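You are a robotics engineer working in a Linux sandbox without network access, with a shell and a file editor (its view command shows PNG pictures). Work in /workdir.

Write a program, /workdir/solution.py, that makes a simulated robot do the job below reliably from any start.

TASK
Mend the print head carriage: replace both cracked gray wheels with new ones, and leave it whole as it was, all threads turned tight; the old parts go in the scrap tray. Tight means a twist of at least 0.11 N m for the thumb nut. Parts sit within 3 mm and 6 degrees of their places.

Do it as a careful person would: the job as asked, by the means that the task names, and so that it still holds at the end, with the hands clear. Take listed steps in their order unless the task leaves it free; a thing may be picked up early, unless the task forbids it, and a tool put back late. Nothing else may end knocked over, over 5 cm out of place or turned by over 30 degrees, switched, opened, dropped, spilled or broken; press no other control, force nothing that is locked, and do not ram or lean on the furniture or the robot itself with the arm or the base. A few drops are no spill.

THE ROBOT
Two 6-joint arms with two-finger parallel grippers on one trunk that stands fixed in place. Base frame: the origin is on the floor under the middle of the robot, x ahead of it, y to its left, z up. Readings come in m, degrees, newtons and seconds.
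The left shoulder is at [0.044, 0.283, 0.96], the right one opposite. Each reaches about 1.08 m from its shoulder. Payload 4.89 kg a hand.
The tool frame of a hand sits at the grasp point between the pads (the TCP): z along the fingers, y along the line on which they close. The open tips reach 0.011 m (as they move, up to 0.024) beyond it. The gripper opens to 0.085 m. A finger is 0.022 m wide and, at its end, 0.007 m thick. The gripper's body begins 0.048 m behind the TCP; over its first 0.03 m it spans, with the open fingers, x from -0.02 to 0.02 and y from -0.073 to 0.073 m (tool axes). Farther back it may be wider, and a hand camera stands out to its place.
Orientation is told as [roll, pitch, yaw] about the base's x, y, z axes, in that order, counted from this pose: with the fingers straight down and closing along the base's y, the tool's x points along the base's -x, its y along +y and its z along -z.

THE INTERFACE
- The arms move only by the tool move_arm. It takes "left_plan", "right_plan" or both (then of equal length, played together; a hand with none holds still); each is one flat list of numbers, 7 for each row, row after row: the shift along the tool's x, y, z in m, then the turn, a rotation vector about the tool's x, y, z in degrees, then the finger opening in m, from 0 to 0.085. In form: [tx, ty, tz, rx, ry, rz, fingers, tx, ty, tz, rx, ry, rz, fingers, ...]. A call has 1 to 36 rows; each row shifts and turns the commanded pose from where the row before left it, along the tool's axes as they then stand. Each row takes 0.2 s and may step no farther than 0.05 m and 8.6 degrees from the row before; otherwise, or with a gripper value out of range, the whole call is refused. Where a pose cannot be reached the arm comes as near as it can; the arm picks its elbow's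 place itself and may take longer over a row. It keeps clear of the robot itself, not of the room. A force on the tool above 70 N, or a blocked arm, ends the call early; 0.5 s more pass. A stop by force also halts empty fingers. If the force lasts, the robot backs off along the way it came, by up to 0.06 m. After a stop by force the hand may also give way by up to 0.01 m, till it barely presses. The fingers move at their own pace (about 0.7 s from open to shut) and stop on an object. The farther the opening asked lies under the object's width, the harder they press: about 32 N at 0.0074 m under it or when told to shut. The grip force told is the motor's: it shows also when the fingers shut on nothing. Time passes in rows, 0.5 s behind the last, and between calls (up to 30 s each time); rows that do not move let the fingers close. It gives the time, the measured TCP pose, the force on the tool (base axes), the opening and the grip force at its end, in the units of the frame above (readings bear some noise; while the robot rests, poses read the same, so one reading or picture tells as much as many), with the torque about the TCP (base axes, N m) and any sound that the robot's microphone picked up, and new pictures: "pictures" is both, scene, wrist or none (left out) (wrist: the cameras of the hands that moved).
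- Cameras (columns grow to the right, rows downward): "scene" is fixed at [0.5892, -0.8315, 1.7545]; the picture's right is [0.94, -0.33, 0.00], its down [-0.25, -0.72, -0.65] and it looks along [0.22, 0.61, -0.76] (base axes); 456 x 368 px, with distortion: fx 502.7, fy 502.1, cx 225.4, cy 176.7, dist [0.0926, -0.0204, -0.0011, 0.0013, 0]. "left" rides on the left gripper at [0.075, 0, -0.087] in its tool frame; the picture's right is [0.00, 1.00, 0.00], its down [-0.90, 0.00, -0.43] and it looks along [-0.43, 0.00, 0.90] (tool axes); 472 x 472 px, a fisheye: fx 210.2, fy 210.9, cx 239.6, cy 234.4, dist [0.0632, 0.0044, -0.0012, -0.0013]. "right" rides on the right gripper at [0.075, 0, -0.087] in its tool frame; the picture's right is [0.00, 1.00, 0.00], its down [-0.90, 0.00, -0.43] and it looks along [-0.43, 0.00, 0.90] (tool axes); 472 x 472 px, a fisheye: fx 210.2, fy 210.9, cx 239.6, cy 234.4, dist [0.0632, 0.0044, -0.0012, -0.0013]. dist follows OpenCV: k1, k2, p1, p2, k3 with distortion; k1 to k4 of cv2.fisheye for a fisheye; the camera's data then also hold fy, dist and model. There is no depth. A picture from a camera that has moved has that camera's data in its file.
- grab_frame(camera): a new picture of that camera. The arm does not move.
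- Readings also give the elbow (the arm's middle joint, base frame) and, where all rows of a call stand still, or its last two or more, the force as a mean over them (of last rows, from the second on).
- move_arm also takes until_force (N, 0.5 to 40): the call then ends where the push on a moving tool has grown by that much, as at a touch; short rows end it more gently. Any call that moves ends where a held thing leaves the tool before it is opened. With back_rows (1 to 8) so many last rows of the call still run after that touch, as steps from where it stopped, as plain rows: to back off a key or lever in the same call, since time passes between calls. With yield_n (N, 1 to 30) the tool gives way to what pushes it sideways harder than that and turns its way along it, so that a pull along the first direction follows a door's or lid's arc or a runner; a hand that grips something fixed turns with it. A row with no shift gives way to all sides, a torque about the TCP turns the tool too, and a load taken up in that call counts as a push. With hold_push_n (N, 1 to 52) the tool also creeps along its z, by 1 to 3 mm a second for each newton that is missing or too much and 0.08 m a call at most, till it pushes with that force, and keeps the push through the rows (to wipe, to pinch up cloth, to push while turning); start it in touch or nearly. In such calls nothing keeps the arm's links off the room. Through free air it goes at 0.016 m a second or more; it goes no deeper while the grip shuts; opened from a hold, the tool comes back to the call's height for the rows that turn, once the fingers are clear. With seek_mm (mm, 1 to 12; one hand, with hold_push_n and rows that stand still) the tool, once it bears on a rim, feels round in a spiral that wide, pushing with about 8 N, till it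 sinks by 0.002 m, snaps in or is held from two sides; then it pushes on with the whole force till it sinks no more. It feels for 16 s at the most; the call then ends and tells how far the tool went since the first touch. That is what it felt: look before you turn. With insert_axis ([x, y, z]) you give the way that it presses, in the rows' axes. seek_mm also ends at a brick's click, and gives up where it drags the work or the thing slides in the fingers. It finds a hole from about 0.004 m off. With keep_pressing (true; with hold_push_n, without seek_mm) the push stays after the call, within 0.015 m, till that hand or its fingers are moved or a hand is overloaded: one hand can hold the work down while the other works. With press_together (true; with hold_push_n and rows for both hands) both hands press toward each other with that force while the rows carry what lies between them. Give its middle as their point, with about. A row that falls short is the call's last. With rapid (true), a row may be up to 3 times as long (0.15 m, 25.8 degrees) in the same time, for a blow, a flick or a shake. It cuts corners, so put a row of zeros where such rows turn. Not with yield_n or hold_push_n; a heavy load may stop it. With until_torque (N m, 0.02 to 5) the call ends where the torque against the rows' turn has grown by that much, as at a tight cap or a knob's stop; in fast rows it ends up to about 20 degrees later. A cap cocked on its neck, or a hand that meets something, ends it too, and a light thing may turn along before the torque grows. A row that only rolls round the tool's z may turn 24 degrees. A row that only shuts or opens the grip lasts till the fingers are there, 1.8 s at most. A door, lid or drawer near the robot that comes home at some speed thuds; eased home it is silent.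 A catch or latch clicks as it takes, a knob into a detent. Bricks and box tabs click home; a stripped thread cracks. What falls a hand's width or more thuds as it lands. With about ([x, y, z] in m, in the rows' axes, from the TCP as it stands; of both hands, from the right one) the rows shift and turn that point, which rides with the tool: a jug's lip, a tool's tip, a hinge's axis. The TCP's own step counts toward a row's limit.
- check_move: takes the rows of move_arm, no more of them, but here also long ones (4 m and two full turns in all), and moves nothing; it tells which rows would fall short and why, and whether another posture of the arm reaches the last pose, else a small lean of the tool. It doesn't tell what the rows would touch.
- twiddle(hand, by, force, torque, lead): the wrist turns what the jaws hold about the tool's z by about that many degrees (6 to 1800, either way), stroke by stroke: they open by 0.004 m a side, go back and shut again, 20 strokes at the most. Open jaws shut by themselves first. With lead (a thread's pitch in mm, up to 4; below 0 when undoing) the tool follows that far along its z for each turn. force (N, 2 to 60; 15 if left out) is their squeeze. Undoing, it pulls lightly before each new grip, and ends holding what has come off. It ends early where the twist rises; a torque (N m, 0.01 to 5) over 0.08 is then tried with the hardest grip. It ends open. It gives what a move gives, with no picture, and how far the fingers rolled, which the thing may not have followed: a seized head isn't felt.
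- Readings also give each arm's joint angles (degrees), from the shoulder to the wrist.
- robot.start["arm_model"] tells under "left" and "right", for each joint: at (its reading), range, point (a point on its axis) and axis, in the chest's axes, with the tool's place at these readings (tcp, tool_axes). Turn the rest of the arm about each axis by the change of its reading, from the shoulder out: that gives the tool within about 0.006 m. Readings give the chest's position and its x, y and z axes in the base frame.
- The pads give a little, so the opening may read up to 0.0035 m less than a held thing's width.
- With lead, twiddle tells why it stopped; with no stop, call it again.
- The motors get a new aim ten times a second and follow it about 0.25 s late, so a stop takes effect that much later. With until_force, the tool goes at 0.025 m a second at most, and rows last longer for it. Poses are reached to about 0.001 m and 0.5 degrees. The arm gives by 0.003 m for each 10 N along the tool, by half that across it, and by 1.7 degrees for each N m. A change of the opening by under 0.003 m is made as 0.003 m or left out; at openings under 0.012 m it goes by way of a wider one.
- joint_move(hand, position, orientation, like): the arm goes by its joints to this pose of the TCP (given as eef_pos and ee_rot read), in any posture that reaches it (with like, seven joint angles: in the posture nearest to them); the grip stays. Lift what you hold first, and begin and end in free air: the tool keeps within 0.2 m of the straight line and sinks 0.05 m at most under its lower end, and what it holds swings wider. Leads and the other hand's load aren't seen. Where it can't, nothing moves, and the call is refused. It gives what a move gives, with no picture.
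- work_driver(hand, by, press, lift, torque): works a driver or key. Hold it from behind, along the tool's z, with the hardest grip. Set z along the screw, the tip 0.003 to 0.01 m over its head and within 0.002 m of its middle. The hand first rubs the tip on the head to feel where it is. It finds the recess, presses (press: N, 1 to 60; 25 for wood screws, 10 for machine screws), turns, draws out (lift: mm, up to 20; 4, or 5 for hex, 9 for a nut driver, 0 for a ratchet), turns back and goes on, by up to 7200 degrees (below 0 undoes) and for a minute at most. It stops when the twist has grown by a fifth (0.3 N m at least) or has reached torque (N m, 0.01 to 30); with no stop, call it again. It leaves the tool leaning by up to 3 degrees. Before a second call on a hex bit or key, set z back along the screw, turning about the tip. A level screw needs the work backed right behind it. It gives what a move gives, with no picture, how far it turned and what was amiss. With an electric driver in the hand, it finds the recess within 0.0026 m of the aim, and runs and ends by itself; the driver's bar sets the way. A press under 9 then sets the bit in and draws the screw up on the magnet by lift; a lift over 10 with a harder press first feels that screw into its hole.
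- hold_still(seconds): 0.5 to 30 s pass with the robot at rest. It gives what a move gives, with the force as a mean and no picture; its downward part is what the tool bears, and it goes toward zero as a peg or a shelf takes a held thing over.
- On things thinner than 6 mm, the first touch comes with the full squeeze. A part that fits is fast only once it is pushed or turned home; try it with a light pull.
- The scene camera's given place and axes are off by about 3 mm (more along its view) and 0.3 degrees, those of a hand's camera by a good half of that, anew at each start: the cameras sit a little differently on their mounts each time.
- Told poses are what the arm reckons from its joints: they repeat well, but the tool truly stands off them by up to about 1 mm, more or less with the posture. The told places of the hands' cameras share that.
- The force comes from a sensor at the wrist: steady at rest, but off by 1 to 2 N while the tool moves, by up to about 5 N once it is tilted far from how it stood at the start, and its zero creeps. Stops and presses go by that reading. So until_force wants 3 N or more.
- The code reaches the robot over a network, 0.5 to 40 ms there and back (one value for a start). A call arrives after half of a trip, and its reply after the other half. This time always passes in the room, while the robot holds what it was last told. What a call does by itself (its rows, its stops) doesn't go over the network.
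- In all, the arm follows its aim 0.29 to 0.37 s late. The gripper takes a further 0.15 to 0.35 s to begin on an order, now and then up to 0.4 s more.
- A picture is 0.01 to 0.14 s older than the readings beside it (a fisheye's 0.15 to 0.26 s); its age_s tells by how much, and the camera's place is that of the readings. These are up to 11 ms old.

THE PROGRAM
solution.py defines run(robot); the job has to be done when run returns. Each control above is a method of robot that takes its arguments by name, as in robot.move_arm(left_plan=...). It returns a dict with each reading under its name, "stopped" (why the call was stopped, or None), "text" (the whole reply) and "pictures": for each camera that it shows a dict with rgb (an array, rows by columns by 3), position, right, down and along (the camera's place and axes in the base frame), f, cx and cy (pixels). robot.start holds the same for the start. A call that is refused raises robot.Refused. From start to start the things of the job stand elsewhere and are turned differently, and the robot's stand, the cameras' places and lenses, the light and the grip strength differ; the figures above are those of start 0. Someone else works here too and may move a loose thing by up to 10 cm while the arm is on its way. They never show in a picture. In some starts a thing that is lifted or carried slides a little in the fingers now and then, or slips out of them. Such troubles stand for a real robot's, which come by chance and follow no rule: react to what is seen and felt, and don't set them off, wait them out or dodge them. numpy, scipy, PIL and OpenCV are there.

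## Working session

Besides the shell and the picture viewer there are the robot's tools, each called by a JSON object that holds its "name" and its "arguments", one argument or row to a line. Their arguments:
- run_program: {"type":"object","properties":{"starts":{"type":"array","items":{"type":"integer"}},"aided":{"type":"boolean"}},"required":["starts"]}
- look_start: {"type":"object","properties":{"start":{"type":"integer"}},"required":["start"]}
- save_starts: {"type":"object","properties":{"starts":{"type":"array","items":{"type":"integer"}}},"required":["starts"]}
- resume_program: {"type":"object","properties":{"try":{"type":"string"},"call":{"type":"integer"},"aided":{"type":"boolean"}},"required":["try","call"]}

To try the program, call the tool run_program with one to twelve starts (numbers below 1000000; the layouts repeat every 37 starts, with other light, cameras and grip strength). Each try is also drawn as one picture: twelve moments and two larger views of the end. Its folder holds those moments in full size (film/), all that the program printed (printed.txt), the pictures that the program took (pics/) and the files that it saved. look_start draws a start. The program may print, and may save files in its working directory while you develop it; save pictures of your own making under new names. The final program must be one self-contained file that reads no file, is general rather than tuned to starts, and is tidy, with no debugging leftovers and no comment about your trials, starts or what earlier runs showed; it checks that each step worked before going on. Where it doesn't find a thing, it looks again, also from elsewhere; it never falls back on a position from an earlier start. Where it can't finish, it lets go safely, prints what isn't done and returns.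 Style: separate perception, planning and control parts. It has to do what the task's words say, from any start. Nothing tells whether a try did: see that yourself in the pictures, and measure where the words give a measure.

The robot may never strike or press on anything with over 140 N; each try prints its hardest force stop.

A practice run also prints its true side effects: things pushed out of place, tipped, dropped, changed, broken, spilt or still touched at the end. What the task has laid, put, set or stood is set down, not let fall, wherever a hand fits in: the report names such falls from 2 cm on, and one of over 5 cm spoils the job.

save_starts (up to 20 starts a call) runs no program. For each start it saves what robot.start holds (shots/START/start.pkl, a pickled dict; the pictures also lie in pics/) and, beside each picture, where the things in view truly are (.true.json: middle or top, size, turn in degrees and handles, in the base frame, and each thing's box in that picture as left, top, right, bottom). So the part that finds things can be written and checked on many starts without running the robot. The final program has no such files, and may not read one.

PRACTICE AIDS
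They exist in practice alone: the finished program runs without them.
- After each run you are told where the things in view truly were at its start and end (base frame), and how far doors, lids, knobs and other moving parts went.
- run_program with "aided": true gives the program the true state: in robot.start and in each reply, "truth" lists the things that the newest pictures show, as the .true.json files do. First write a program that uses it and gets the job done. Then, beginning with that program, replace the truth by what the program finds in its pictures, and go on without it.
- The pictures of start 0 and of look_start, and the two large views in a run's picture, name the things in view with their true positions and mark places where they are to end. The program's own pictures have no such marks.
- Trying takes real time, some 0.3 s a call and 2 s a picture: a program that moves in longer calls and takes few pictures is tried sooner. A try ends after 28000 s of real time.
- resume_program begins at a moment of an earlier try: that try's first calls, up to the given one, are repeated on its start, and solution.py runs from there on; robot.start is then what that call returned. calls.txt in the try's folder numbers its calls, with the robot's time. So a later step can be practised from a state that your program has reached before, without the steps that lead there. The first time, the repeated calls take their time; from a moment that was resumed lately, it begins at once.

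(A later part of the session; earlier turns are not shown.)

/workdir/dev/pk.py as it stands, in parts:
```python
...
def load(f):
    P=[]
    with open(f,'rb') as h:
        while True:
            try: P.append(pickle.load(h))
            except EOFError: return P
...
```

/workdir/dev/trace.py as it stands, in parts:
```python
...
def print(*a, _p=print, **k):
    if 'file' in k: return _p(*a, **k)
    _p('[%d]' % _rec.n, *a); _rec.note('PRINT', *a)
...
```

```bash
cd /workdir; head -c 29000 src/f_job.py
```

```text
class Job:
    """The steps of the repair. Each raises Missed unless it has seen or felt that it worked."""

    def __init__(self, robot):
        self.arms = [Arm(robot, "left"), Arm(robot, "right")]
        self.arm = self.main = self.arms[0]
        self.nuts = [Part(NUT, station) for station in AT_STUDS]
        self.plate = Part(PLATE, AT_BLOCK)
        self.spacers, self.old_wheels, self.new_wheels = (
            [Part(kind, station) for station in AT_STUDS[:2]] for kind in (SPACER, OLD_WHEEL, NEW_WHEEL))
        self.parts = self.nuts + [self.plate] + self.spacers + self.old_wheels + self.new_wheels
        self.carriage = self.home = self.tray = self.ground = None
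        self.bias = np.zeros(2)  # from the carriage's base to where light and shadow show it
        self.offset = np.zeros(2)  # from where a stud is seen to where the hand feels it
        self.contact = None  # the hand's last touch on a stud: station, place, directions felt
        self.bad_spots = []
        self.scrapped = 0
        self.attempt = 0

    def steps(self):
        yield "find the carriage, the tray and the new wheels", self.survey, ()
        yield "measure the carriage", self.measure, ()
        yield "bring the carriage within reach", self.bring_within_reach, ()
        yield "feel the height of the nuts", self.gauge, ()
        for part in self.nuts + [self.plate] + self.spacers:
            yield f"take off a {part.kind.name}", self.remove, (part,)
        for part in self.old_wheels:
            yield "put a cracked wheel in the scrap tray", self.scrap, (part,)
        for part in self.new_wheels + self.spacers + [self.plate]:
            yield f"put on a {part.kind.name}", self.fit, (part,)
        for part in self.nuts:
            yield "screw on a thumb nut", self.screw_on, (part,)
        for part in self.nuts:
            yield "tighten a thumb nut", self.tighten, (part,)
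        yield "set the carriage back in its place", self.put_back, ()

    def carry_out(self, step, arguments):
        for self.attempt in range(6):
            try:
                self.clear_hand()
                step(*arguments)
                return True
            except Missed as reason:
                print(f"Trying again: {reason}")
        return False

    def clear_hand(self):
        """After a miss: lay down what is held, let go of anything else and rise."""
        arm = self.arm
        if arm.load and self.carriage and outside_of(self.carriage, BASE_SIZE, arm.xy) == 0:
            self.draw_off()
        if arm.load:
            self.lay_aside(arm.load)
        if arm.height < CARRY - 0.003:
            arm.let_go()
            arm.rise()

    def withdraw(self):
        try:
            self.clear_hand()
        except Missed:
            if self.arm.load:
                self.arm.touch(self.arm.load.kind.hold)
            self.arm.let_go()
        self.arm.rest()

    def use(self, arm):
        if arm is not self.arm:
            self.arm.rest()
            self.arm = arm

    # ---- Finding things --------------------------------------------------------------

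    def survey(self):
        views, side = [], (-1) ** self.attempt
        for arm, places in zip(self.arms[::-1], ([-0.25, -0.05], [0.55, 0.37, 0.17])):
            self.use(arm)
            views += [arm.look_at(np.array([0.78, y]), 0.2, side * arm.reach.sign) for y in places]
        self.carriage, self.tray = (
            max((find(view, view.place, 0.3) for view in views), key=lambda found: found[1])[0]
            for find in (find_carriage, find_tray))
        if self.carriage is None or self.tray is None:
            raise Missed("the carriage or the tray is not to be seen")
        wheels = [pose for pose in find_new_wheels(views) if self.is_loose(pose)][:2]
        if len(wheels) < 2:
            raise Missed("the new wheels are not to be seen")
        for part, pose in zip(self.new_wheels, wheels):
            part.pose = pose
        self.ground = Ground(*table_top(views), self.carriage, self.tray, wheels)
        self.main = min(self.arms, key=lambda arm: arm.reach.radius(self.carriage.point(STUDS)).max())

    def is_loose(self, pose):
        """Whether a part seen there lies on the table itself."""
        return (outside_of(self.carriage, BASE_SIZE, pose.xy) > 0.003
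                and outside_of(self.tray, TRAY_INSIDE, pose.xy) > 0.005)

    def taken(self, but=None):
        return [(part.pose.xy, part.kind.radius) for part in self.parts if part.pose and part is not but]

    def track(self, name, find, near):
        """Look for a thing where it is expected, then from higher up and along the table."""
        side = (1 if self.arm.yaw > self.arm.reach.heading(self.arm.xy) else -1) * (-1) ** self.attempt
        for _ in range(3):
            pose = find(self.arm.look_at(near, 0.1, side), near)
            if pose and distance(pose.xy, near) < 0.03:
                return pose
            for aside in (0.0, -0.15, 0.15, -0.3, 0.3):
                if pose is None:
                    side = -side
                    place = np.array([near[0], np.clip(near[1] + aside, -0.45, 0.75)])
                    pose = find(self.arm.look_at(place, 0.18, side), place)
            if pose is None:
                break
            near = pose.xy
        raise Missed(f"the {name} is not to be seen")

    def locate(self, part):
        def find(view, near):
            poses = [pose for pose in find_parts(view, part.kind, near, 0.2)
                     if self.is_loose(pose) and self.ground.bears(pose.xy)
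                     and all(distance(pose.xy, xy) > radius + 0.004 for xy, radius in self.taken(part))]
            return min(poses, key=lambda pose: distance(pose.xy, near), default=None)

        part.pose = self.track(part.kind.name, find, part.pose.xy)

    def locate_tray(self):
        self.tray = self.track("tray", lambda view, near: find_tray(view, near, 0.2)[0], self.tray.xy)

    def locate_carriage(self):
        last = self.carriage
        self.carriage = self.track(
            "carriage", lambda view, near: find_carriage(view, near, 0.2, last.yaw)[0], last.xy)
        self.contact = None

    def measure(self):
        """Walk the camera round the carriage: that fixes both its pose and the camera's mount."""
        self.use(self.main)
        self.locate_carriage()
        arm, views = self.arm, []
        for turn, height in ((0, 0.13), (135, CARRY), (45, CARRY), (-45, CARRY), (-135, CARRY)):
            place = arm.reach.clamp(self.carriage.xy, height)
            arm.travel(place, arm.reach.heading(place) + turn + 10 * self.attempt - 10, height)
            views.append(arm.look())
        pose, mount, bias, share = calibrate(views, self.carriage)
        if share < 0.55:
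            raise Missed("the views of the carriage do not agree")
        self.carriage, self.home, arm.mount, self.bias = pose, pose, mount, bias

    def gauge(self):
        """A tight nut's top is at a known height, which sets the arm's own reckoning right."""
        top = self.touch_nut(self.nuts[2], 0)
        if abs(top - NUT_TIGHT) > 0.003:
            raise Missed("the thumb nut is not felt where it is seen")
        self.arm.level += top - NUT_TIGHT

    def glance(self):
        """The carriage's pose as seen from here, and the share of its outline that agrees."""
        pose, share = fit_base(self.arm.look(), Pose(self.carriage.xy + self.bias, self.carriage.yaw))
        return Pose(pose.xy - self.bias, pose.yaw), share

    def stands_unmoved(self):
        pose, share = self.glance()
        return share > 0.25 and distance(pose.xy, self.carriage.xy) < 0.004

    def sight(self, station):
        """Hover over a station and measure the carriage afresh. Where the hand is to go for it."""
        arm = self.arm
        for _ in range(3):
            place = arm.reach.clamp(self.carriage.point(station.spot))
            arm.travel(place, arm.reach.yaw_like(place, self.carriage.yaw + station.camera + 180))
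            pose, share = self.glance()
            if share > 0.45:
                self.carriage = pose
                self.learn_offset()
                xy = pose.point(station.spot) + self.offset
                if arm.reach.radius(xy) > arm.reach.limit() + 0.01:
                    raise Missed("the carriage stands too far out")
                return xy
            opening = arm.opening
            self.locate_carriage()
            arm.opening = opening
        raise Missed("the carriage cannot be measured")

    def learn_offset(self):
        """The light carriage gives way to the hand, so it now shows where the hand really was."""
        if self.contact:
            (station, xy, directions), self.contact = self.contact, None
            for direction in map(toward, directions):
                miss = (xy - self.carriage.point(station.spot) - self.offset) @ direction
                if abs(miss) < 0.003:
                    self.offset = self.offset + 0.4 * miss * direction

    def grip_yaw(self, station):
        return self.arm.reach.yaw_like(self.carriage.point(station.spot),
                                       self.carriage.yaw + station.closing - 90, 180)

    # ---- Loose parts -----------------------------------------------------------------

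    def leaning_yaw(self, xy, lean):
        """The camera goes on the side away from the card, or on top of a leaning hand."""
        reach = self.arm.reach
        side = 1 if self.arm.yaw > reach.heading(self.arm.xy) else -1
        return reach.heading(xy) + (165 * side if lean else 0)

    def lower_onto(self, part, yaw, lean=0.0):
        """Bring open fingers down round a part on the table."""
        ahead = -min(0.007, 0.0004 * lean) * toward(yaw)
        self.arm.ready(max(part.kind.width, 0.024) + (0.020 if self.attempt % 3 < 2 else 0.010))
        self.arm.travel(part.pose.xy + ahead, yaw, lean=lean)
        self.arm.descend(part.kind.hold + 0.011 * math.sin(math.radians(lean)))

    def lift(self, part, lean):
        """Take a part off the table, only to carry it."""
        self.lower_onto(part, self.leaning_yaw(part.pose.xy, lean), lean)
        if not self.arm.grip(part.kind.width):
            raise Missed(f"the fingers missed the {part.kind.name}")
        self.arm.load = part
        self.arm.rise()

    def pick_up(self, part):
        """Take a part off the table with two grips at right angles, which centre it in the hand."""
        self.use(self.main)
        self.locate(part)
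        if self.arm.reach.lean(part.pose.xy):
            self.fetch(part)
        arm, kind, xy = self.arm, part.kind, part.pose.xy
        middle = arm.reach.heading(xy)
        if kind is PLATE:
            last = arm.reach.yaw_like(xy, part.pose.yaw + self.grip_yaw(AT_BLOCK) - self.carriage.yaw)
        else:
            last = middle + 45 + 25 * (self.attempt % 3 - 1) * (self.attempt > 1)
        turn = math.copysign(90, last - middle)
        self.lower_onto(part, last - turn)
        opening = arm.opening
        if not arm.grip(0.024 if kind is PLATE else kind.width):
            raise Missed(f"the fingers missed the {kind.name}")
        arm.jaws(opening)
        arm.play(arm.rolls(-turn) + arm.still())
        if not arm.grip(kind.width):
            raise Missed(f"the fingers missed the {kind.name}")
        arm.load = part
        arm.rise()

    def fetch(self, part):
        """Bring a far part to where the main hand can stand upright over it."""
        if self.main.reach.lean(part.pose.xy) > 24:
            self.use(min(self.arms, key=lambda arm: arm.reach.radius(part.pose.xy)))
            self.locate(part)
        lean = self.arm.reach.lean(part.pose.xy)
        if lean == math.inf or part.kind is PLATE:
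            raise Missed(f"the {part.kind.name} lies out of reach")
        helper = None if self.arm is self.main else self.arm.reach
        spot = self.spot_for(part, helper)
        self.lift(part, max(lean, self.arm.reach.lean(spot)))
        self.set_down(part, spot)
        self.use(self.main)
        self.locate(part)

    def spot_for(self, part, helper=None):
        taken = self.taken(part) + [(xy, 0.0) for xy in self.bad_spots]
        spot = self.ground.free_spot(part.kind, self.main.reach, self.carriage, self.tray, taken, helper)
        if spot is None:
            raise Missed(f"there is no room for the {part.kind.name}")
        return spot

    def set_down(self, part, xy, floor=0.0):
        """Let go of the held part once it is felt to stand on the floor expected there."""
        arm = self.arm
        lean = max(arm.lean, arm.reach.lean(xy))
        if lean == math.inf:
            raise Missed(f"the place for the {part.kind.name} is out of reach")
        yaw = self.leaning_yaw(xy, lean)
        arm.travel(xy, yaw, lean=lean)
        self.bad_spots.append(xy)
        height = floor + part.kind.hold + 0.011 * math.sin(math.radians(lean))
        arm.descend(height + 0.012)
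        felt = arm.touch(height)
        if felt is None or felt > height + 0.007:
            raise Missed(f"the {part.kind.name} does not stand there")
        self.bad_spots.pop()
        part.pose = Pose(arm.xy)
        arm.let_go()
        arm.rise()

    def lay_aside(self, part, helper=None):
        if helper is None and self.arm is not self.main:
            helper = self.arm.reach
        self.set_down(part, self.spot_for(part, helper))

    # ---- Parts on the studs ----------------------------------------------------------

    def grip_on_stud(self, part):
        arm, kind = self.arm, part.kind
        arm.ready(kind.width + 0.008)
        xy = self.sight(part.station)
        arm.poise(xy, 0.066, self.grip_yaw(part.station))
        arm.descend((part.top - 0.012 if kind is NUT else kind.seat) + kind.hold)
        if not arm.grip(kind.width):
            part.pose = Pose(xy)
            raise Missed(f"the {kind.name} is not on its stud")
        self.contact = part.station, arm.xy, [arm.yaw + 90]

    def draw_off(self):
        """Lift the held part clear of the studs. If the carriage comes too, set it down again."""
        arm, part = self.arm, self.arm.load
        height, unloaded = arm.height, arm.weight()
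        arm.move(arm.xy, CARRY, pace=0.004, still=0)
        if arm.weight() - unloaded > 1.2 and not self.stands_unmoved():
            arm.move(arm.xy, height, pace=0.003)
            part.pose = None
            arm.let_go()
            raise Missed(f"the {part.kind.name} takes the carriage with it")

    def take(self, part):
        """Get a part into the main hand, wherever it is."""
        self.use(self.main)
        if part.pose and distance(part.pose.xy, self.carriage.point(part.station.spot)) < 0.004 \
                and self.attempt % 2:  # it slipped right over its stud, and may be back on it
            part.pose = None
        if part.pose:
            self.pick_up(part)
            return
        if part.kind is NUT:
            self.unscrew(part)
        self.grip_on_stud(part)
        self.arm.load = part
        self.draw_off()

    def remove(self, part):
        if part.pose and self.is_loose(part.pose):
            self.use(self.main)
            self.locate(part)
        else:
            self.take(part)
            self.lay_aside(part)

    def scrap(self, part):
        self.use(self.main)
        self.locate_tray()
        if count_scrapped(self.arm.look(), self.tray) <= self.scrapped:
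            self.bring_to_tray(part)
            self.locate_tray()
            if count_scrapped(self.arm.look(), self.tray) <= self.scrapped:
                raise Missed("the cracked wheel is not in the tray")
        self.scrapped += 1

    def bring_to_tray(self, part):
        nearest = min(self.arms, key=lambda arm: arm.reach.radius(self.tray.xy))
        if nearest is self.main or self.main.reach.lean(self.tray.xy + [0.015, 0]) <= 18:
            self.take(part)
        else:
            if part.pose is None or not self.is_loose(part.pose):
                self.take(part)
                self.lay_aside(part, nearest.reach)
            self.use(nearest)
            self.locate(part)
            lean = nearest.reach.lean(part.pose.xy)
            if lean == math.inf:
                raise Missed("the cracked wheel lies out of reach")
            self.lift(part, lean)
        self.locate_tray()
        outward = toward(self.arm.reach.heading(self.tray.xy))
        self.set_down(part, self.tray.xy + (0.016, -0.012)[self.scrapped] * outward, TRAY_FLOOR)

    def fit(self, part):
        self.take(part)
        arm, kind = self.arm, part.kind
        xy = self.sight(part.station)
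        seated = kind.seat + kind.hold
        arm.poise(xy, STUD_TOP + 0.005 + kind.hold, self.grip_yaw(part.station))
        felt = arm.touch(seated)
        if felt is not None and felt > seated + 0.004:
            arm.seek()
            felt = arm.touch(seated)
        if felt is None and self.stands_unmoved():  # the part has slid up in the fingers
            felt = seated
        if felt is None or felt > seated + 0.004 or distance(arm.xy, xy) > 0.004:
            raise Missed(f"the {kind.name} does not go down on its stud")
        self.contact = part.station, arm.xy, [0, 90]
        part.pose, part.top = None, NUT_FREE
        arm.let_go()
        arm.rise()

    # ---- The nuts --------------------------------------------------------------------

    def touch_nut(self, nut, sense):
        """Set the finger tips on a nut's top, either side of the stud, with the wrist wound up for
        a stroke clockwise (sense 1) or back (-1). The height of that top."""
        arm = self.arm
        arm.ready(0.010)
        xy = self.sight(nut.station)
        arm.poise(xy, NUT_FREE + 0.004, arm.reach.heading(xy) + STROKE / 2 * sense)
        top = arm.touch(NUT_TIGHT)
        if top is None:
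            nut.pose = Pose(xy)
            raise Missed("the thumb nut is not on its stud")
        return top

    def spin(self, nut, sense):
        """Run a slack nut along its thread with a light push, till it is down or rises no more."""
        arm, push = self.arm, 0.002 + 0.0005 * min(self.attempt, 2)
        tops = [self.touch_nut(nut, sense)]
        arm.move(arm.xy, tops[0] + 0.003)
        while True:
            down = arm.height - tops[-1] + push + (0.0004 if sense > 0 else -0.0002)
            arm.play([arm.row(down)] + arm.rolls(STROKE * sense) + arm.still())
            nut.top = arm.height
            tops.append(nut.top)
            if sense > 0:
                done = nut.top < NUT_TIGHT + 0.0003
            else:
                done = tops[-2] > NUT_FREE - 0.0005 and nut.top - tops[-2] < 0.0003
            if done or len(tops) > 4 and sense * (tops[-5] - nut.top) < 0.001:
                break
            arm.play([arm.row(-push - 0.003), arm.row()] + arm.rolls(-STROKE * sense) + arm.still())
        arm.play([arm.row(-push - 0.008)])

    def wrench(self, nut, sense):
        """One stroke on a nut with a hard push, which also holds the carriage on the table. The
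        finger tips slip before the thread can strip. True once the nut is felt tight, or loose."""
        arm, push = self.arm, min(52, 40 + 4 * self.attempt)
        self.touch_nut(nut, sense)
        zero, done = arm.mean_twist(4), False
        arm.play(arm.still(8), hold_push_n=push)

        def as_wanted(reading):
            return reading - zero > TIGHT if sense > 0 else zero - reading < 0.07

        for k in range(STROKE // 24):
            arm.play(arm.rolls(24 * sense, 12) + arm.still(1), hold_push_n=push)
            if (sense > 0 or k > 0) and as_wanted(arm.twist) and as_wanted(arm.mean_twist(2, hold_push_n=push)):
                done = True
                break
        nut.top = arm.height
        arm.play([arm.row(-0.0002 * push - 0.003)] * 2)
        return done

    def unscrew(self, nut):
        if self.attempt % 3 == 2:  # a nut that has only just caught its thread does not turn back
            self.spin(nut, 1)
        if nut.top < NUT_TIGHT + 0.001 and not self.wrench(nut, -1):
            raise Missed("the thumb nut does not come loose")
        self.spin(nut, -1)
        if nut.top < NUT_FREE - 0.001:
            raise Missed("the thumb nut does not come up")

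    def screw_on(self, nut):
        if nut.pose or self.attempt == 3:
            self.fit(nut)
        self.spin(nut, 1)
        if nut.top > NUT_TIGHT + 0.001:
            raise Missed("the thumb nut does not run down")

    def tighten(self, nut):
        if not any(self.wrench(nut, 1) for _ in range(3)):
            raise Missed("the thumb nut does not get tight")
        if nut.top > NUT_TIGHT + 0.001:
            raise Missed("the thumb nut is stuck above the plate")

    # ---- The carriage as a whole -----------------------------------------------------

    def slide(self, goal):
        """Slide the whole carriage over the table by one of its tight nuts."""
        arm = self.arm
        nut = min(self.nuts, key=lambda n: max(arm.reach.radius(pose.point(n.station.spot))
                                               for pose in (self.carriage, goal)))
        self.grip_on_stud(nut)
        turn = float(np.clip(wrap(goal.yaw - self.carriage.yaw), -60, 60))
        yaw, target = self.carriage.yaw + turn, goal.point(nut.station.spot)
        pace = min(0.004, (distance(arm.xy, target + self.offset) + 1e-4) / (abs(turn) / 3 + 1))
        arm.move(target + self.offset, arm.height + 0.0003, arm.yaw + turn, pace=pace)
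        arm.let_go()
        self.carriage, self.contact = Pose(target - turned(yaw) @ nut.station.spot, yaw), None
        self.sight(nut.station)
        if wrap(yaw - self.carriage.yaw) > 3:  # the nut has turned instead of the carriage
            self.tighten(nut)

    def bring_within_reach(self):
        for _ in range(3):
            goal = self.ground.working_pose(self.arm.reach, self.carriage, self.tray, self.taken())
            if goal is None:
                break
            if goal is self.carriage:
                return
            self.slide(goal)
        raise Missed("the carriage does not come within reach")

    def put_back(self):
        self.sight(min(AT_STUDS, key=lambda at: self.arm.reach.radius(self.carriage.point(at.spot))))
        for _ in range(3):
            if (distance(self.carriage.xy, self.home.xy) < 0.0025
                    and abs(wrap(self.carriage.yaw - self.home.yaw)) < 3):
                return
            self.slide(self.home)
        raise Missed("the carriage is not in its place")


def run(robot):
    job = Job(robot)
    steps = list(job.steps())
    try:
        while steps and job.carry_out(*steps[0][1:]):
            steps.pop(0)
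    except robot.Refused as refusal:
        print(f"The robot refused a move: {refusal}")
    try:
        job.withdraw()
    except (Missed, robot.Refused) as reason:
        print(f"The hand is not clear: {reason}")
    print("Not done: " + "; ".join(step[0] for step in steps) if steps else "The carriage is mended.")
```

```bash
cd /workdir; ls runs | tail -60; grep -l "slipped" runs/*/printed.txt; cat dev/trace.py; cat dev/tv.py; cat dev/pk.py
```

```text
007_start7
008_start0
008_start1
008_start12
008_start19
008_start20
008_start27
008_start3
008_start31
008_start32
008_start5
008_start7
008_start9
009_start0
009_start1
009_start16
009_start21
009_start3
009_start9
010_start3
010_start9
011_start0
011_start10
011_start18
011_start19
011_start20
011_start23
011_start25
011_start27
011_start35
011_start4
012_start20
012_start35
013_start10
013_start20
013_start23
014_start0
014_start10
014_start11
014_start18
014_start20
014_start23
014_start27
014_start4
015_start23
015_start4
016_start20
016_start27
017_start0
017_start11
017_start15
017_start19
017_start20
017_start23
017_start25
017_start27
017_start28
017_start35
017_start36
017_start4
runs/017_start11/printed.txt
runs/017_start25/printed.txt
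runs/017_start27/printed.txt


# ---------------- development only ----------------
import pickle as _pickle, sys as _sys, time as _time, traceback as _tb
class _Rec:
    def __init__(s, robot):
        s.r = robot; s.start = robot.start; s.Refused = robot.Refused; s.n = 0; s.last = robot.start; s.T0 = _time.time(); s.job = None
        s.f = open('trace.txt', 'a')
    def where(s):
        f = _sys._getframe(2); names = []
        while f:
            if f.f_code.co_name in ('carry_out', 'run', '_run'): break
            if f.f_code.co_name not in ('play', '<listcomp>', '<genexpr>'): names.append(f.f_code.co_name)
            f = f.f_back
        return '.'.join(names[::-1])
    def note(s, *a): print('   #', *a, file=s.f, flush=True)
    def move_arm(s, **k):
        s.n += 1; r = s.last = s.r.move_arm(**k); h = 'left' if 'left_plan' in k else 'right'
        ro = r[h + '_ee_rot']; p = np.array(r[h + '_eef_pos']) + TIP * orientation(ro[2], ro[1], ro[0])[:, 2]
        F = r.get(h + '_mean force') or r[h + '_force']; T = r[h + '_wrist_torque']
        print('%d t%.0f r%.0f %s %s xy %.4f %.4f z%.1f rot %.1f %.1f %.1f j7 %.0f F %.1f %.1f %.1f T %.2f %.2f %.2f w%.1f g%.0f %s %s' % (
            s.n, r['t'], _time.time() - s.T0, h[0], s.where(), p[0], p[1], (p[2] - TABLE - s.job.arm.level) * 1e3, *ro, r[h + '_joint angles'][6], *F, *T, r[h + '_grip_width'] * 1e3,
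            r[h + '_grasp_force'], (r['stopped'] or '')[:150].replace('the force on the tool changed by as much as was asked', 'TOUCH').split('; the commanded')[0],
            ' '.join(l for l in r['text'].split('\n') if 'sound' in l or 'microphone' in l)), file=s.f, flush=True)
        return r
    def grab_frame(s, camera):
        s.n += 1; r = s.r.grab_frame(camera=camera); arm = s.job.arm
        with open('pics.pks', 'ab') as f:
            _pickle.dump(dict(tag=s.where(), side=camera, call=s.n, pos=s.last[camera + '_eef_pos'], rot=s.last[camera + '_ee_rot'], w=0.0 if arm.load else s.last[camera + '_grip_width'],
                              mount=arm.mount, pic=r['pictures'][camera], truth=r.get('truth', [])), f)
        return r
_rec = None
def _show(v):
    if isinstance(v, Pose): return '(%.4f,%.4f,%.1f)' % (*v.xy, v.yaw)
    if isinstance(v, (tuple, list)): return '[' + ' '.join(_show(u) for u in v) + ']'
    if isinstance(v, np.ndarray): return str(np.round(v * 1e3, 1))
    if isinstance(v, float): return '%.4f' % v
    return str(v)
def _noted(name, f):
    def g(*a, **k):
        v = f(*a, **k); _rec.note(name, _show(v)); return v
    return g
for _n in ('calibrate', 'find_parts', 'find_tray', 'count_scrapped', 'find_new_wheels'): globals()[_n] = _noted(_n, globals()[_n])
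_fit = fit_base
def fit_base(view, guess):
    v = _fit(view, guess)
    if _sys._getframe(1).f_code.co_name == 'glance': _rec.note('fit_base' if _sys._getframe(2).f_code.co_name == 'sight' else 'unmoved', _show(v), 'moved', _show(v[0].xy - guess.xy), '%.1f' % (v[0].yaw - guess.yaw))
    return v
find_carriage = _noted('find_carriage', find_carriage)
Job.wrench = _noted('wrench', Job.wrench); Job.spot_for = _noted('spot', Job.spot_for)
_learn = Job.learn_offset
def _l(self):
    had = self.contact; _learn(self)
    if had: _rec.note('offset', _show(self.offset), 'level %.1f' % (self.arm.level * 1e3))
Job.learn_offset = _l
_init = Job.__init__
def _job_init(self, robot): _init(self, robot); robot.job = self
Job.__init__ = _job_init
_run = run
def print(*a, _p=print, **k):
    if 'file' in k: return _p(*a, **k)
    _p('[%d]' % _rec.n, *a); _rec.note('PRINT', *a)
def run(robot):
    global _rec
    _rec = _Rec(robot); _run(_rec)
import sys,re,glob
# usage: tv.py run_dir from to [regex to keep] [regex to drop]
d=glob.glob('runs/'+sys.argv[1])[0]; a,b=int(sys.argv[2]),int(sys.argv[3])
keep=sys.argv[4] if len(sys.argv)>4 and sys.argv[4] else '.'; drop=sys.argv[5] if len(sys.argv)>5 else r'poise|mean_twist|find_parts \[\]'
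n=0
for l in open(d+'/trace.txt'):
    m=re.match(r'(\d+) t\d+ r\d+ (\w) (\S*) xy (\S+) (\S+) z(\S+) rot (\S+) (\S+) (\S+) j7 (\S+) F (\S+) (\S+) (\S+) T (\S+) (\S+) (\S+) w(\S+) g(\S+) (.*)',l)
    if m: n=int(m[1])
    if not a<=n<=b or not re.search(keep,l) or (drop and re.search(drop,l)): continue
    if m:
        w='.'.join(m[3].replace('.move','').split('.')[-2:])
        print(n,w,'%.1f,%.1f'%(float(m[4])*1e3,float(m[5])*1e3),'z'+m[6],'y%.0f'%float(m[9]),'F%.0f,%.0f,%s'%(float(m[11]),float(m[12]),m[13]),'T'+m[16],'w'+m[17],m[19].strip()[:70])
    else: print(l.strip()[:130])
import pickle,sys,numpy as np,cv2
from PIL import Image
def load(f):
    P=[]
    with open(f,'rb') as h:
        while True:
            try: P.append(pickle.load(h))
            except EOFError: return P
def sheet(ims,n,out='dev/m.png'):
    ims=list(ims)
    while len(ims)%n: ims.append(np.zeros_like(ims[0]))
    Image.fromarray(np.vstack([np.hstack(ims[k:k+n]) for k in range(0,len(ims),n)])).save(out)
def crop(p,box=(160,150,320,310),sc=2):
    im=cv2.resize(p['pic']['rgb'][box[1]:box[3],box[0]:box[2]],None,fx=sc,fy=sc,interpolation=cv2.INTER_CUBIC)
    cv2.putText(im,f"{p['call']} {p['tag']}",(3,14),0,0.45,(255,255,0),1); return im
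```

```bash
cd /workdir; for d in runs/017_*; do echo "== $d"; cat $d/printed.txt | cut -c1-200 | head -20; done; ls runs/017_start25
```

```text
== runs/017_start0
[129] Trying again: stopped in row 2 (right hand): the held thing left the tool; the commanded pose is now the measured one
[377] Trying again: the fingers missed the new wheel
[750] The carriage is mended.
== runs/017_start11
[251] Trying again: the front plate slipped out of the fingers
[384] Trying again: the fingers missed the new wheel
[734] The carriage is mended.
== runs/017_start15
[176] Trying again: the thumb nut does not stand there
[275] Trying again: the front plate does not stand there
[280] Trying again: the front plate does not stand there
[459] Trying again: the fingers missed the spacer
[783] The carriage is mended.
== runs/017_start19
[746] The carriage is mended.
== runs/017_start20
[131] Trying again: stopped in row 2 (left hand): the held thing left the tool; the commanded pose is now the measured one
[747] The carriage is mended.
== runs/017_start23
[58] Trying again: stopped in row 2 (left hand): the held thing left the tool; the commanded pose is now the measured one
[802] The carriage is mended.
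== runs/017_start25
[397] Trying again: the new wheel slipped out of the fingers
[411] Trying again: the new wheel is not to be seen
[425] Trying again: the new wheel is not to be seen
[439] Trying again: the new wheel is not to be seen
[451] Trying again: the new wheel is not to be seen
[465] Trying again: the new wheel is not to be seen
[466] Not done: put on a new wheel; put on a spacer; put on a spacer; put on a front plate; screw on a thumb nut; screw on a thumb nut; screw on a thumb nut; tighten a thumb nut; tighten a thumb nut; 
== runs/017_start27
[443] Trying again: the spacer slipped out of the fingers
[453] Trying again: the spacer is not on its stud
[462] Trying again: something is in the way of the hand
[469] Trying again: something is in the way of the hand
[476] Trying again: something is in the way of the hand
[483] Trying again: something is in the way of the hand
[487] Not done: put on a spacer; put on a spacer; put on a front plate; screw on a thumb nut; screw on a thumb nut; screw on a thumb nut; tighten a thumb nut; tighten a thumb nut; tighten a thumb nut;
== runs/017_start28
[398] Trying again: the new wheel lies out of reach
[410] Trying again: the new wheel lies out of reach
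[418] Trying again: the new wheel lies out of reach
[430] Trying again: the new wheel lies out of reach
[434] Trying again: the new wheel lies out of reach
[438] Trying again: the new wheel lies out of reach
[440] Not done: put on a new wheel; put on a spacer; put on a spacer; put on a front plate; screw on a thumb nut; screw on a thumb nut; screw on a thumb nut; tighten a thumb nut; tighten a thumb nut; 
== runs/017_start35
[207] Trying again: stopped in row 2 (left hand): the held thing left the tool; the commanded pose is now the measured one
[397] Trying again: the fingers missed the new wheel
[773] The carriage is mended.
== runs/017_start36
[508] Trying again: the fingers missed the thumb nut
[750] The carriage is mended.
== runs/017_start4
[740] The carriage is mended.
calls.txt
film
film.png
pics
pics.pks
printed.txt
solution.py
trace.txt
```

```bash
cd /workdir; grep -B7 -A3 "slipped" runs/017_start11/trace.txt | cut -c1-230; echo; grep -B9 -A3 "slipped" runs/017_start25/trace.txt | cut -c1-230; echo; grep -B9 -A3 "slipped" runs/017_start27/trace.txt | cut -c1-230; grep -n "^39[5-8]\|^ *39[5-8]" runs/017_start25/calls.txt | cut -c1-600; head -3 runs/017_start25/calls.txt | cut -c1-300
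```

```text
246 t477 r1210 r remove.take.grip_on_stud.grip.jaws xy 0.7212 -0.0971 z48.2 rot 0.0 -0.2 -68.1 j7 84 F -1.2 -0.4 0.5 T 0.04 -0.16 0.00 w13.9 g40  
247 t478 r1215 r remove.take.draw_off.weight xy 0.7212 -0.0970 z48.2 rot 0.0 -0.2 -68.1 j7 84 F -1.3 -0.5 0.6 T 0.05 -0.18 0.00 w13.9 g40  
248 t481 r1218 r remove.take.draw_off.move xy 0.7214 -0.0971 z76.1 rot 0.0 -0.1 -68.1 j7 84 F -1.1 -0.6 -0.9 T 0.10 -0.16 -0.02 w13.9 g41  
249 t482 r1220 r remove.take.draw_off.weight xy 0.7213 -0.0971 z76.1 rot 0.0 -0.1 -68.1 j7 84 F -1.0 -0.6 -1.1 T 0.09 -0.17 -0.02 w13.9 g41  
   # unmoved [(0.7178,-0.0882,201.9) 0.7619] moved [ 0.2 -0.1] -0.1
   # spot [695.  60.]
251 t485 r1223 r remove.lay_aside.set_down.travel.move xy 0.6947 0.0606 z75.8 rot 0.2 -0.1 27.3 j7 0 F -1.1 -0.3 -0.2 T 0.05 -0.16 -0.04 w3.6 g0 stopped in row 11 (right hand): the held thing left the tool 
   # PRINT Trying again: the front plate slipped out of the fingers
252 t487 r1224 r remove.locate.track.look_at.travel.move xy 0.6672 0.1140 z99.7 rot 0.1 -0.1 121.7 j7 -90 F -0.8 -0.6 -0.4 T 0.11 -0.11 -0.02 w49.9 g0  
   # find_parts [(0.6921,0.0607,264.0)]
254 t492 r1227 r remove.take.grip_on_stud.sight.travel.move xy 0.6990 -0.1175 z76.9 rot 0.1 0.1 -142.1 j7 156 F -1.1 -0.1 -0.3 T 0.02 -0.16 -0.01 w19.9 g0  

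   # find_parts [(0.7668,-0.1036,0.0)]
390 t672 r1463 l fit.take.pick_up.lower_onto.travel.move xy 0.7667 -0.1035 z75.9 rot 0.0 0.3 -73.0 j7 -45 F -1.1 0.3 0.3 T -0.02 -0.16 -0.01 w44.4 g0  
391 t675 r1465 l fit.take.pick_up.lower_onto.descend.move xy 0.7664 -0.1037 z2.9 rot 0.2 -0.2 -73.0 j7 -45 F -0.5 0.7 0.5 T -0.08 -0.08 0.01 w44.4 g0  
392 t677 r1466 l fit.take.pick_up.grip.jaws xy 0.7664 -0.1037 z2.7 rot 0.2 -0.2 -73.0 j7 -45 F -0.3 0.8 0.8 T -0.08 -0.04 0.01 w23.6 g32  
393 t678 r1468 l fit.take.pick_up.jaws xy 0.7664 -0.1037 z2.6 rot 0.2 -0.2 -73.0 j7 -45 F -0.3 0.8 0.8 T -0.10 -0.04 0.01 w44.4 g0  
394 t680 r1469 l fit.take.pick_up xy 0.7665 -0.1034 z2.7 rot 0.0 -0.1 17.3 j7 45 F -0.5 -0.2 0.6 T 0.06 -0.10 0.01 w44.4 g0  
395 t682 r1470 l fit.take.pick_up.grip.jaws xy 0.7665 -0.1034 z2.7 rot 0.0 -0.1 17.3 j7 45 F -0.6 -0.4 0.5 T 0.05 -0.09 0.01 w23.2 g26  
396 t684 r1472 l fit.take.pick_up.rise.move xy 0.7666 -0.1032 z75.7 rot 0.0 -0.1 17.3 j7 45 F -0.8 0.8 -0.6 T -0.10 -0.15 -0.02 w23.2 g26  
397 t686 r1474 l fit.sight.travel.move xy 0.7623 0.0156 z75.3 rot -0.1 0.4 47.0 j7 67 F -0.4 -0.1 1.1 T 0.04 -0.07 0.00 w11.6 g0 stopped in row 6 (left hand): the held thing left the tool 
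   # PRINT Trying again: the new wheel slipped out of the fingers
398 t688 r1476 l fit.take.pick_up.locate.track.look_at.travel.move xy 0.7418 -0.0403 z99.7 rot -0.1 0.1 -114.6 j7 -90 F -0.1 0.1 0.6 T 0.01 0.00 0.00 w49.6 g0  
   # find_parts [(0.7578,0.0322,0.0) (0.8403,-0.0605,0.0)]
400 t690 r1477 l fit.take.pick_up.locate.track.look_at.travel.move xy 0.7875 -0.0952 z100.4 rot 0.0 0.1 -116.4 j7 -90 F 0.1 0.3 1.4 T -0.06 -0.04 -0.02 w49.6 g0  

   # find_parts [(0.7766,0.2041,0.0) (0.9078,0.1942,0.0)]
436 t798 r1656 l fit.take.pick_up.lower_onto.travel.move xy 0.9079 0.1944 z76.3 rot -0.1 -0.2 -51.0 j7 -45 F 0.4 -0.2 0.7 T 0.01 0.02 0.02 w43.7 g0  
437 t802 r1658 l fit.take.pick_up.lower_onto.descend.move xy 0.9080 0.1941 z1.4 rot -0.1 -0.2 -51.1 j7 -45 F -0.3 -0.1 0.2 T 0.01 -0.03 0.02 w43.7 g0  
438 t804 r1659 l fit.take.pick_up.grip.jaws xy 0.9081 0.1942 z1.4 rot 0.3 0.1 -51.1 j7 -45 F -0.4 -0.0 0.2 T 0.01 -0.04 0.03 w11.3 g37  
439 t805 r1660 l fit.take.pick_up.jaws xy 0.9081 0.1942 z1.4 rot 0.3 0.1 -51.1 j7 -45 F -0.4 -0.1 0.1 T -0.01 -0.07 0.03 w44.5 g0  
440 t807 r1661 l fit.take.pick_up xy 0.9080 0.1939 z1.3 rot 0.0 -0.1 38.8 j7 45 F 0.1 -0.2 0.5 T 0.04 0.00 0.01 w44.5 g0  
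441 t808 r1662 l fit.take.pick_up.grip.jaws xy 0.9080 0.1939 z1.4 rot 0.0 -0.1 38.8 j7 45 F 0.1 -0.4 0.8 T 0.04 0.02 0.02 w11.3 g34  
442 t811 r1665 l fit.take.pick_up.rise.move xy 0.9081 0.1942 z76.2 rot 0.0 -0.1 38.8 j7 45 F 0.1 -0.1 0.5 T 0.00 0.04 0.01 w11.3 g33  
443 t813 r1667 l fit.sight.travel.move xy 0.8547 0.0532 z76.3 rot 0.1 -0.2 13.0 j7 29 F 0.1 -0.3 0.5 T 0.04 0.04 0.00 w2.3 g0 stopped in row 8 (left hand): the held thing left the tool 
   # PRINT Trying again: the spacer slipped out of the fingers
444 t814 r1667 l fit.take.grip_on_stud.sight.travel.move xy 0.8547 0.0530 z76.3 rot 0.1 -0.2 13.0 j7 29 F 0.1 -0.1 0.5 T 0.02 0.03 0.01 w19.5 g0  
   # fit_base [(0.8249,0.0349,-3.0) 0.9237] moved [-0.5  0.2] 0.1
   # offset [1.4 1.5] level -0.9
395:395 681.7 s move_arm
396:396 684.3 s move_arm
397:397 685.7 s move_arm
398:398 688.5 s move_arm
1 2.4 s move_arm
2 4.8 s move_arm
3 4.8 s grab_frame
```

```bash
cd /workdir; python - <<'E'
import sys; sys.path.insert(0,'dev')
from pk import *
for s,c in ((11,251),(25,397),(27,443)):
    P=load(f'runs/017_start{s}/pics.pks')
    for p in P:
        if c-5<=p['call']<=c+14:
            print(s,p['call'],p['tag'],[(t.get('name'),np.round(t.get('middle',t.get('top')),3).tolist(),t.get('size'),t.get('turn')) for t in p['truth'] if any(k in t.get('name','') for k in (['plate'] if s==11 else ['new'] if s==25 else ['spacer']))])
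print(P[3]['truth'])
E
```

```text
Traceback (most recent call last):
  File "<stdin>", line 7, in <module>
TypeError: unsupported operand type(s) for *: 'NoneType' and 'float'
```

```bash
cd /workdir; python - <<'E'
import sys; sys.path.insert(0,'dev')
from pk import *
P=load(f'runs/017_start25/pics.pks')
for p in P:
    if 396<=p['call']<=402:
        print(p['call'],p['tag'])
        for t in p['truth']: print('   ',t)
E
```

```text
399 fit.take.pick_up.locate.track.look_at.look
    {'name': 'print head carriage', 'centre': [0.739, 0.06, 0.769], 'size': [0.1, 0.086, 0.058], 'yaw': -92.0, 'tilt': 0, 'foot_top_z': [0.74, 0.798]}
    {'name': 'brass spacer', 'centre': [0.759, 0.087, 0.754], 'size': [0.012, 0.012, 0.009], 'yaw': -92.0, 'tilt': 0, 'foot_top_z': [0.75, 0.759]}
    {'name': 'roller wheel', 'centre': [0.838, -0.059, 0.752], 'size': [0.024, 0.024, 0.011], 'yaw': -104.0, 'tilt': 90, 'foot_top_z': [0.738, 0.766]}
    {'name': 'aluminum spacer', 'centre': [0.789, -0.05, 0.745], 'size': [0.012, 0.012, 0.011], 'yaw': 177.0, 'tilt': 0, 'foot_top_z': [0.74, 0.751]}
    {'name': 'roller wheel', 'centre': [0.758, 0.031, 0.764], 'size': [0.024, 0.024, 0.011], 'yaw': -30.0, 'tilt': 0, 'foot_top_z': [0.759, 0.77]}
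    {'name': 'aluminum spacer', 'centre': [0.856, 0.035, 0.745], 'size': [0.012, 0.012, 0.011], 'yaw': -39.0, 'tilt': 0, 'foot_top_z': [0.74, 0.751]}
    {'name': 'brass spacer', 'centre': [0.718, 0.06, 0.754], 'size': [0.012, 0.012, 0.009], 'yaw': -92.0, 'tilt': 0, 'foot_top_z': [0.75, 0.759]}
    {'name': 'roller wheel', 'centre': [0.718, 0.06, 0.764], 'size': [0.024, 0.024, 0.011], 'yaw': -92.0, 'tilt': 0, 'foot_top_z': [0.759, 0.77]}
    {'name': 'aluminum spacer', 'centre': [0.718, 0.061, 0.775], 'size': [0.012, 0.012, 0.011], 'yaw': -92.0, 'tilt': 0, 'foot_top_z': [0.77, 0.781]}
    {'name': 'front plate', 'centre': [0.809, 0.191, 0.749], 'size': [0.073, 0.058, 0.019], 'yaw': -97.0, 'tilt': 0, 'foot_top_z': [0.74, 0.759]}
    {'name': 'thumb nut', 'centre': [0.845, 0.105, 0.746], 'size': [0.026, 0.026, 0.012], 'yaw': 146.0, 'tilt': 0, 'foot_top_z': [0.74, 0.752]}
    {'name': 'thumb nut', 'centre': [0.735, 0.18, 0.746], 'size': [0.026, 0.026, 0.012], 'yaw': -58.0, 'tilt': 0, 'foot_top_z': [0.74, 0.752]}
    {'name': 'thumb nut', 'centre': [0.66, -0.014, 0.746], 'size': [0.026, 0.026, 0.012], 'yaw': -34.0, 'tilt': 0, 'foot_top_z': [0.74, 0.752]}
    {'name': 'cracked gray wheel', 'centre': [0.894, -0.039, 0.749], 'size': [0.024, 0.024, 0.011], 'yaw': -20.0, 'tilt': 0, 'foot_top_z': [0.744, 0.755]}
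    {'name': 'cracked gray wheel', 'centre': [0.919, -0.049, 0.749], 'size': [0.024, 0.024, 0.011], 'yaw': 159.0, 'tilt': 0, 'foot_top_z': [0.744, 0.755]}
    {'name': 'scrap tray inside', 'top': [0.903, -0.044, 0.744], 'size': [0.1, 0.075], 'yaw': 24.0}
401 fit.take.pick_up.locate.track.look_at.look
    {'name': 'print head carriage', 'centre': [0.739, 0.06, 0.769], 'size': [0.1, 0.086, 0.058], 'yaw': -92.0, 'tilt': 0, 'foot_top_z': [0.74, 0.798]}
    {'name': 'brass spacer', 'centre': [0.759, 0.087, 0.754], 'size': [0.012, 0.012, 0.009], 'yaw': -92.0, 'tilt': 0, 'foot_top_z': [0.75, 0.759]}
    {'name': 'roller wheel', 'centre': [0.838, -0.059, 0.752], 'size': [0.024, 0.024, 0.011], 'yaw': -104.0, 'tilt': 90, 'foot_top_z': [0.738, 0.766]}
    {'name': 'aluminum spacer', 'centre': [0.789, -0.05, 0.745], 'size': [0.012, 0.012, 0.011], 'yaw': 177.0, 'tilt': 0, 'foot_top_z': [0.74, 0.751]}
    {'name': 'roller wheel', 'centre': [0.758, 0.031, 0.764], 'size': [0.024, 0.024, 0.011], 'yaw': -30.0, 'tilt': 0, 'foot_top_z': [0.759, 0.77]}
    {'name': 'aluminum spacer', 'centre': [0.856, 0.035, 0.745], 'size': [0.012, 0.012, 0.011], 'yaw': -39.0, 'tilt': 0, 'foot_top_z': [0.74, 0.751]}
    {'name': 'brass spacer', 'centre': [0.718, 0.06, 0.754], 'size': [0.012, 0.012, 0.009], 'yaw': -92.0, 'tilt': 0, 'foot_top_z': [0.75, 0.759]}
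    {'name': 'roller wheel', 'centre': [0.718, 0.06, 0.764], 'size': [0.024, 0.024, 0.011], 'yaw': -92.0, 'tilt': 0, 'foot_top_z': [0.759, 0.77]}
    {'name': 'aluminum spacer', 'centre': [0.718, 0.061, 0.775], 'size': [0.012, 0.012, 0.011], 'yaw': -92.0, 'tilt': 0, 'foot_top_z': [0.77, 0.781]}
    {'name': 'front plate', 'centre': [0.809, 0.191, 0.749], 'size': [0.073, 0.058, 0.019], 'yaw': -97.0, 'tilt': 0, 'foot_top_z': [0.74, 0.759]}
    {'name': 'thumb nut', 'centre': [0.845, 0.105, 0.746], 'size': [0.026, 0.026, 0.012], 'yaw': 146.0, 'tilt': 0, 'foot_top_z': [0.74, 0.752]}
    {'name': 'thumb nut', 'centre': [0.735, 0.18, 0.746], 'size': [0.026, 0.026, 0.012], 'yaw': -58.0, 'tilt': 0, 'foot_top_z': [0.74, 0.752]}
    {'name': 'thumb nut', 'centre': [0.66, -0.014, 0.746], 'size': [0.026, 0.026, 0.012], 'yaw': -34.0, 'tilt': 0, 'foot_top_z': [0.74, 0.752]}
    {'name': 'cracked gray wheel', 'centre': [0.894, -0.039, 0.749], 'size': [0.024, 0.024, 0.011], 'yaw': -20.0, 'tilt': 0, 'foot_top_z': [0.744, 0.755]}
    {'name': 'cracked gray wheel', 'centre': [0.919, -0.049, 0.749], 'size': [0.024, 0.024, 0.011], 'yaw': 159.0, 'tilt': 0, 'foot_top_z': [0.744, 0.755]}
    {'name': 'scrap tray inside', 'top': [0.903, -0.044, 0.744], 'size': [0.1, 0.075], 'yaw': 24.0}
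```

```bash
cd /workdir; python dev/tv.py 017_start15 166 184; echo; python dev/tv.py 017_start15 262 290; echo;  python dev/tv.py 017_start0 112 134 . 'xxx'
```

```text
169 grip_on_stud.descend 755.2,-8.0 z51.6 y-55 F1,-1,-0.3 T0.02 w32.5 
170 grip.jaws 755.1,-8.1 z51.6 y-55 F0,-1,-0.1 T0.00 w25.2 
171 draw_off.weight 755.1,-8.1 z51.6 y-55 F0,-0,-0.1 T0.01 w25.2 
172 take.draw_off 755.2,-8.0 z76.2 y-55 F0,-0,0.0 T0.00 w25.2 
173 draw_off.weight 755.2,-8.0 z76.0 y-55 F1,-0,-0.0 T0.00 w25.2 
# spot [ 745. -160.]
174 set_down.travel 744.7,-159.6 z74.9 y10 F-0,-1,0.5 T0.00 w25.2 
175 set_down.descend 744.8,-159.3 z15.5 y10 F0,-1,0.5 T0.02 w25.2 
176 set_down.touch 744.9,-159.4 z-0.7 y10 F-0,-1,1.9 T0.01 w25.2 
# PRINT Trying again: the thumb nut does not stand there
# spot [ 750. -205.]
177 travel.rise 744.2,-159.6 z75.1 y10 F1,-1,-0.4 T0.01 w25.2 
178 set_down.travel 750.2,-204.2 z76.5 y7 F0,-1,0.4 T-0.01 w25.2 
179 set_down.descend 750.5,-204.3 z14.1 y6 F-0,-0,0.3 T0.01 w25.2 
180 set_down.touch 750.9,-204.4 z-0.8 y6 F1,-1,1.1 T0.02 w25.2 stopped in row 8 (right hand): TOUCH
181 let_go.jaws 750.9,-204.4 z-0.8 y6 F1,-1,0.6 T0.03 w33.2 
182 set_down.rise 750.8,-204.5 z75.9 y6 F-0,-0,-0.4 T-0.01 w33.2 
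183 look_at.travel 743.6,-144.7 z100.3 y102 F0,-1,-0.2 T0.00 w50.0 
# find_parts [(0.7504,-0.2043,0.0)]

267 grip_on_stud.descend 770.4,-33.5 z48.0 y52 F-0,-1,0.7 T0.02 w21.6 
268 grip.jaws 770.4,-33.5 z48.1 y52 F-0,-1,0.8 T0.02 w13.9 
269 draw_off.weight 770.4,-33.5 z48.1 y52 F-0,-1,0.9 T0.02 w13.9 
270 take.draw_off 770.8,-33.0 z75.4 y52 F0,-1,-0.4 T0.00 w13.9 
271 draw_off.weight 770.7,-33.1 z75.2 y52 F0,-1,0.1 T0.00 w13.9 
# spot [ 745. -290.]
272 set_down.travel 744.8,-289.8 z76.0 y-0 F-0,-1,-0.0 T0.00 w13.9 
273 set_down.descend 745.2,-289.6 z19.6 y-0 F0,-1,0.7 T0.01 w13.9 
274 set_down.touch 745.4,-289.7 z15.0 y-0 F0,-0,0.6 T0.02 w13.9 stopped in row 5 (right hand): TOUCH
275 set_down.touch 745.1,-289.8 z14.3 y-0 F0,-0,-0.1 T0.02 w13.9 stopped in row 3 (right hand): TOUCH
# PRINT Trying again: the front plate does not stand there
# spot [ 815. -315.]
276 travel.rise 745.0,-289.7 z76.0 y-0 F0,-0,0.1 T0.01 w13.9 
277 set_down.travel 814.9,-314.7 z76.6 y-2 F0,-0,-0.2 T0.01 w13.9 
278 set_down.descend 815.0,-315.1 z19.2 y-2 F-0,-1,0.0 T0.04 w13.9 
279 set_down.touch 814.9,-315.1 z14.7 y-2 F0,-2,0.8 T0.02 w13.9 stopped in row 5 (right hand): TOUCH
280 set_down.touch 814.9,-315.1 z14.3 y-2 F-0,-2,0.2 T0.02 w13.9 stopped in row 3 (right hand): TOUCH
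# PRINT Trying again: the front plate does not stand there
# spot [ 890. -315.]
281 travel.rise 814.8,-315.2 z75.6 y-2 F-0,-1,0.3 T0.01 w13.9 
282 set_down.travel 890.5,-314.8 z76.1 y-2 F0,-0,-0.2 T0.01 w13.9 
283 set_down.descend 890.2,-314.8 z18.4 y-2 F0,-0,-0.1 T0.02 w13.9 
284 set_down.touch 890.1,-314.9 z13.8 y-2 F1,-1,1.2 T0.03 w13.9 stopped in row 5 (right hand): TOUCH
285 set_down.touch 890.1,-314.8 z13.7 y-2 F-1,-0,1.0 T0.03 w13.9 stopped in row 3 (right hand): TOUCH
286 let_go.jaws 890.1,-314.8 z13.7 y-2 F-0,-1,1.0 T0.03 w21.9 
287 set_down.rise 890.9,-315.0 z76.5 y-2 F-0,0,0.5 T-0.02 w21.9 
288 look_at.travel 891.7,-254.5 z99.6 y92 F-0,-0,0.6 T0.03 w50.0 
# find_parts [(0.8911,-0.3147,268.0)]
290 sight.travel 799.0,-42.1 z75.7 y-23 F-0,-0,0.6 T0.02 w20.1 
# fit_base [(0.7647,-0.0403,-38.5) 0.9205] moved [0.2 0.1] -0.1
# offset [-0.2 -0. ] level 0.3

112 let_go.jaws 769.7,14.8 z1.3 y22 F1,-0,0.9 T0.01 w33.6 
113 set_down.rise 769.9,15.0 z76.2 y22 F-0,-0,0.1 T-0.01 w33.6 
114 sight.travel 858.4,-58.4 z75.5 y71 F-0,0,0.1 T-0.01 w10.5 
# fit_base [(0.8357,-0.0855,267.1) 0.7782] moved [-0.6  0.1] -0.1
# offset [0.1 0. ] level 0.5
116 touch_nut.poise 856.6,-59.4 z70.8 y-152 F-0,0,0.5 T0.00 w10.5 
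117 touch_nut.poise 856.9,-58.5 z67.3 y-152 F-0,0,0.1 T0.04 w10.5 
118 touch_nut.poise 857.3,-58.7 z64.3 y-152 F0,-0,0.5 T0.02 w10.5 
119 touch_nut.touch 857.3,-58.6 z56.2 y-152 F0,-0,0.9 T0.02 w10.5 stopped in row 7 (right hand): TOUCH
120 wrench.mean_twist 857.3,-58.7 z56.2 y-152 F0,-0,0.8 T0.02 w10.5 
121 wrench.mean_twist 857.2,-58.7 z56.2 y-152 F0,-0,0.6 T0.02 w10.5 
122 wrench.mean_twist 857.2,-58.7 z56.2 y-152 F0,-0,0.6 T0.03 w10.5 
123 wrench.mean_twist 857.2,-58.7 z56.2 y-152 F0,-0,0.7 T0.03 w10.5 
124 g.wrench 857.9,-58.4 z55.8 y-152 F-7,-3,30.6 T0.00 w10.7 
125 g.wrench 858.7,-57.9 z55.5 y-128 F-5,-2,39.3 T0.03 w15.1 
126 g.wrench 858.8,-57.9 z55.9 y-104 F-4,-2,40.8 T-0.02 w9.2 
127 wrench.mean_twist 859.0,-57.8 z55.9 y-104 F-4,-2,39.6 T-0.02 w9.2 
128 wrench.mean_twist 859.0,-57.8 z55.9 y-104 F-4,-2,39.7 T-0.02 w9.2 
129 g.wrench 857.9,-58.2 z55.9 y-104 F0,0,1.5 T0.02 w8.8 stopped in row 2 (right hand): the held thing left the tool
# PRINT Trying again: stopped in row 2 (right hand): the held thing left the tool; the commanded pose is now the measured one
130 let_go.jaws 857.9,-58.3 z55.9 y-104 F-0,0,1.0 T0.02 w16.8 
131 clear_hand.rise 857.9,-58.3 z75.4 y-104 F0,-1,-0.1 T0.02 w16.8 
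132 sight.travel 857.3,-59.2 z76.5 y71 F-0,0,-0.2 T0.00 w9.7 
# fit_base [(0.8366,-0.0855,267.3) 0.7879] moved [ 0.9 -0.1] 0.2
134 touch_nut.poise 857.7,-57.8 z70.6 y-153 F0,-0,0.2 T0.02 w9.7 
```

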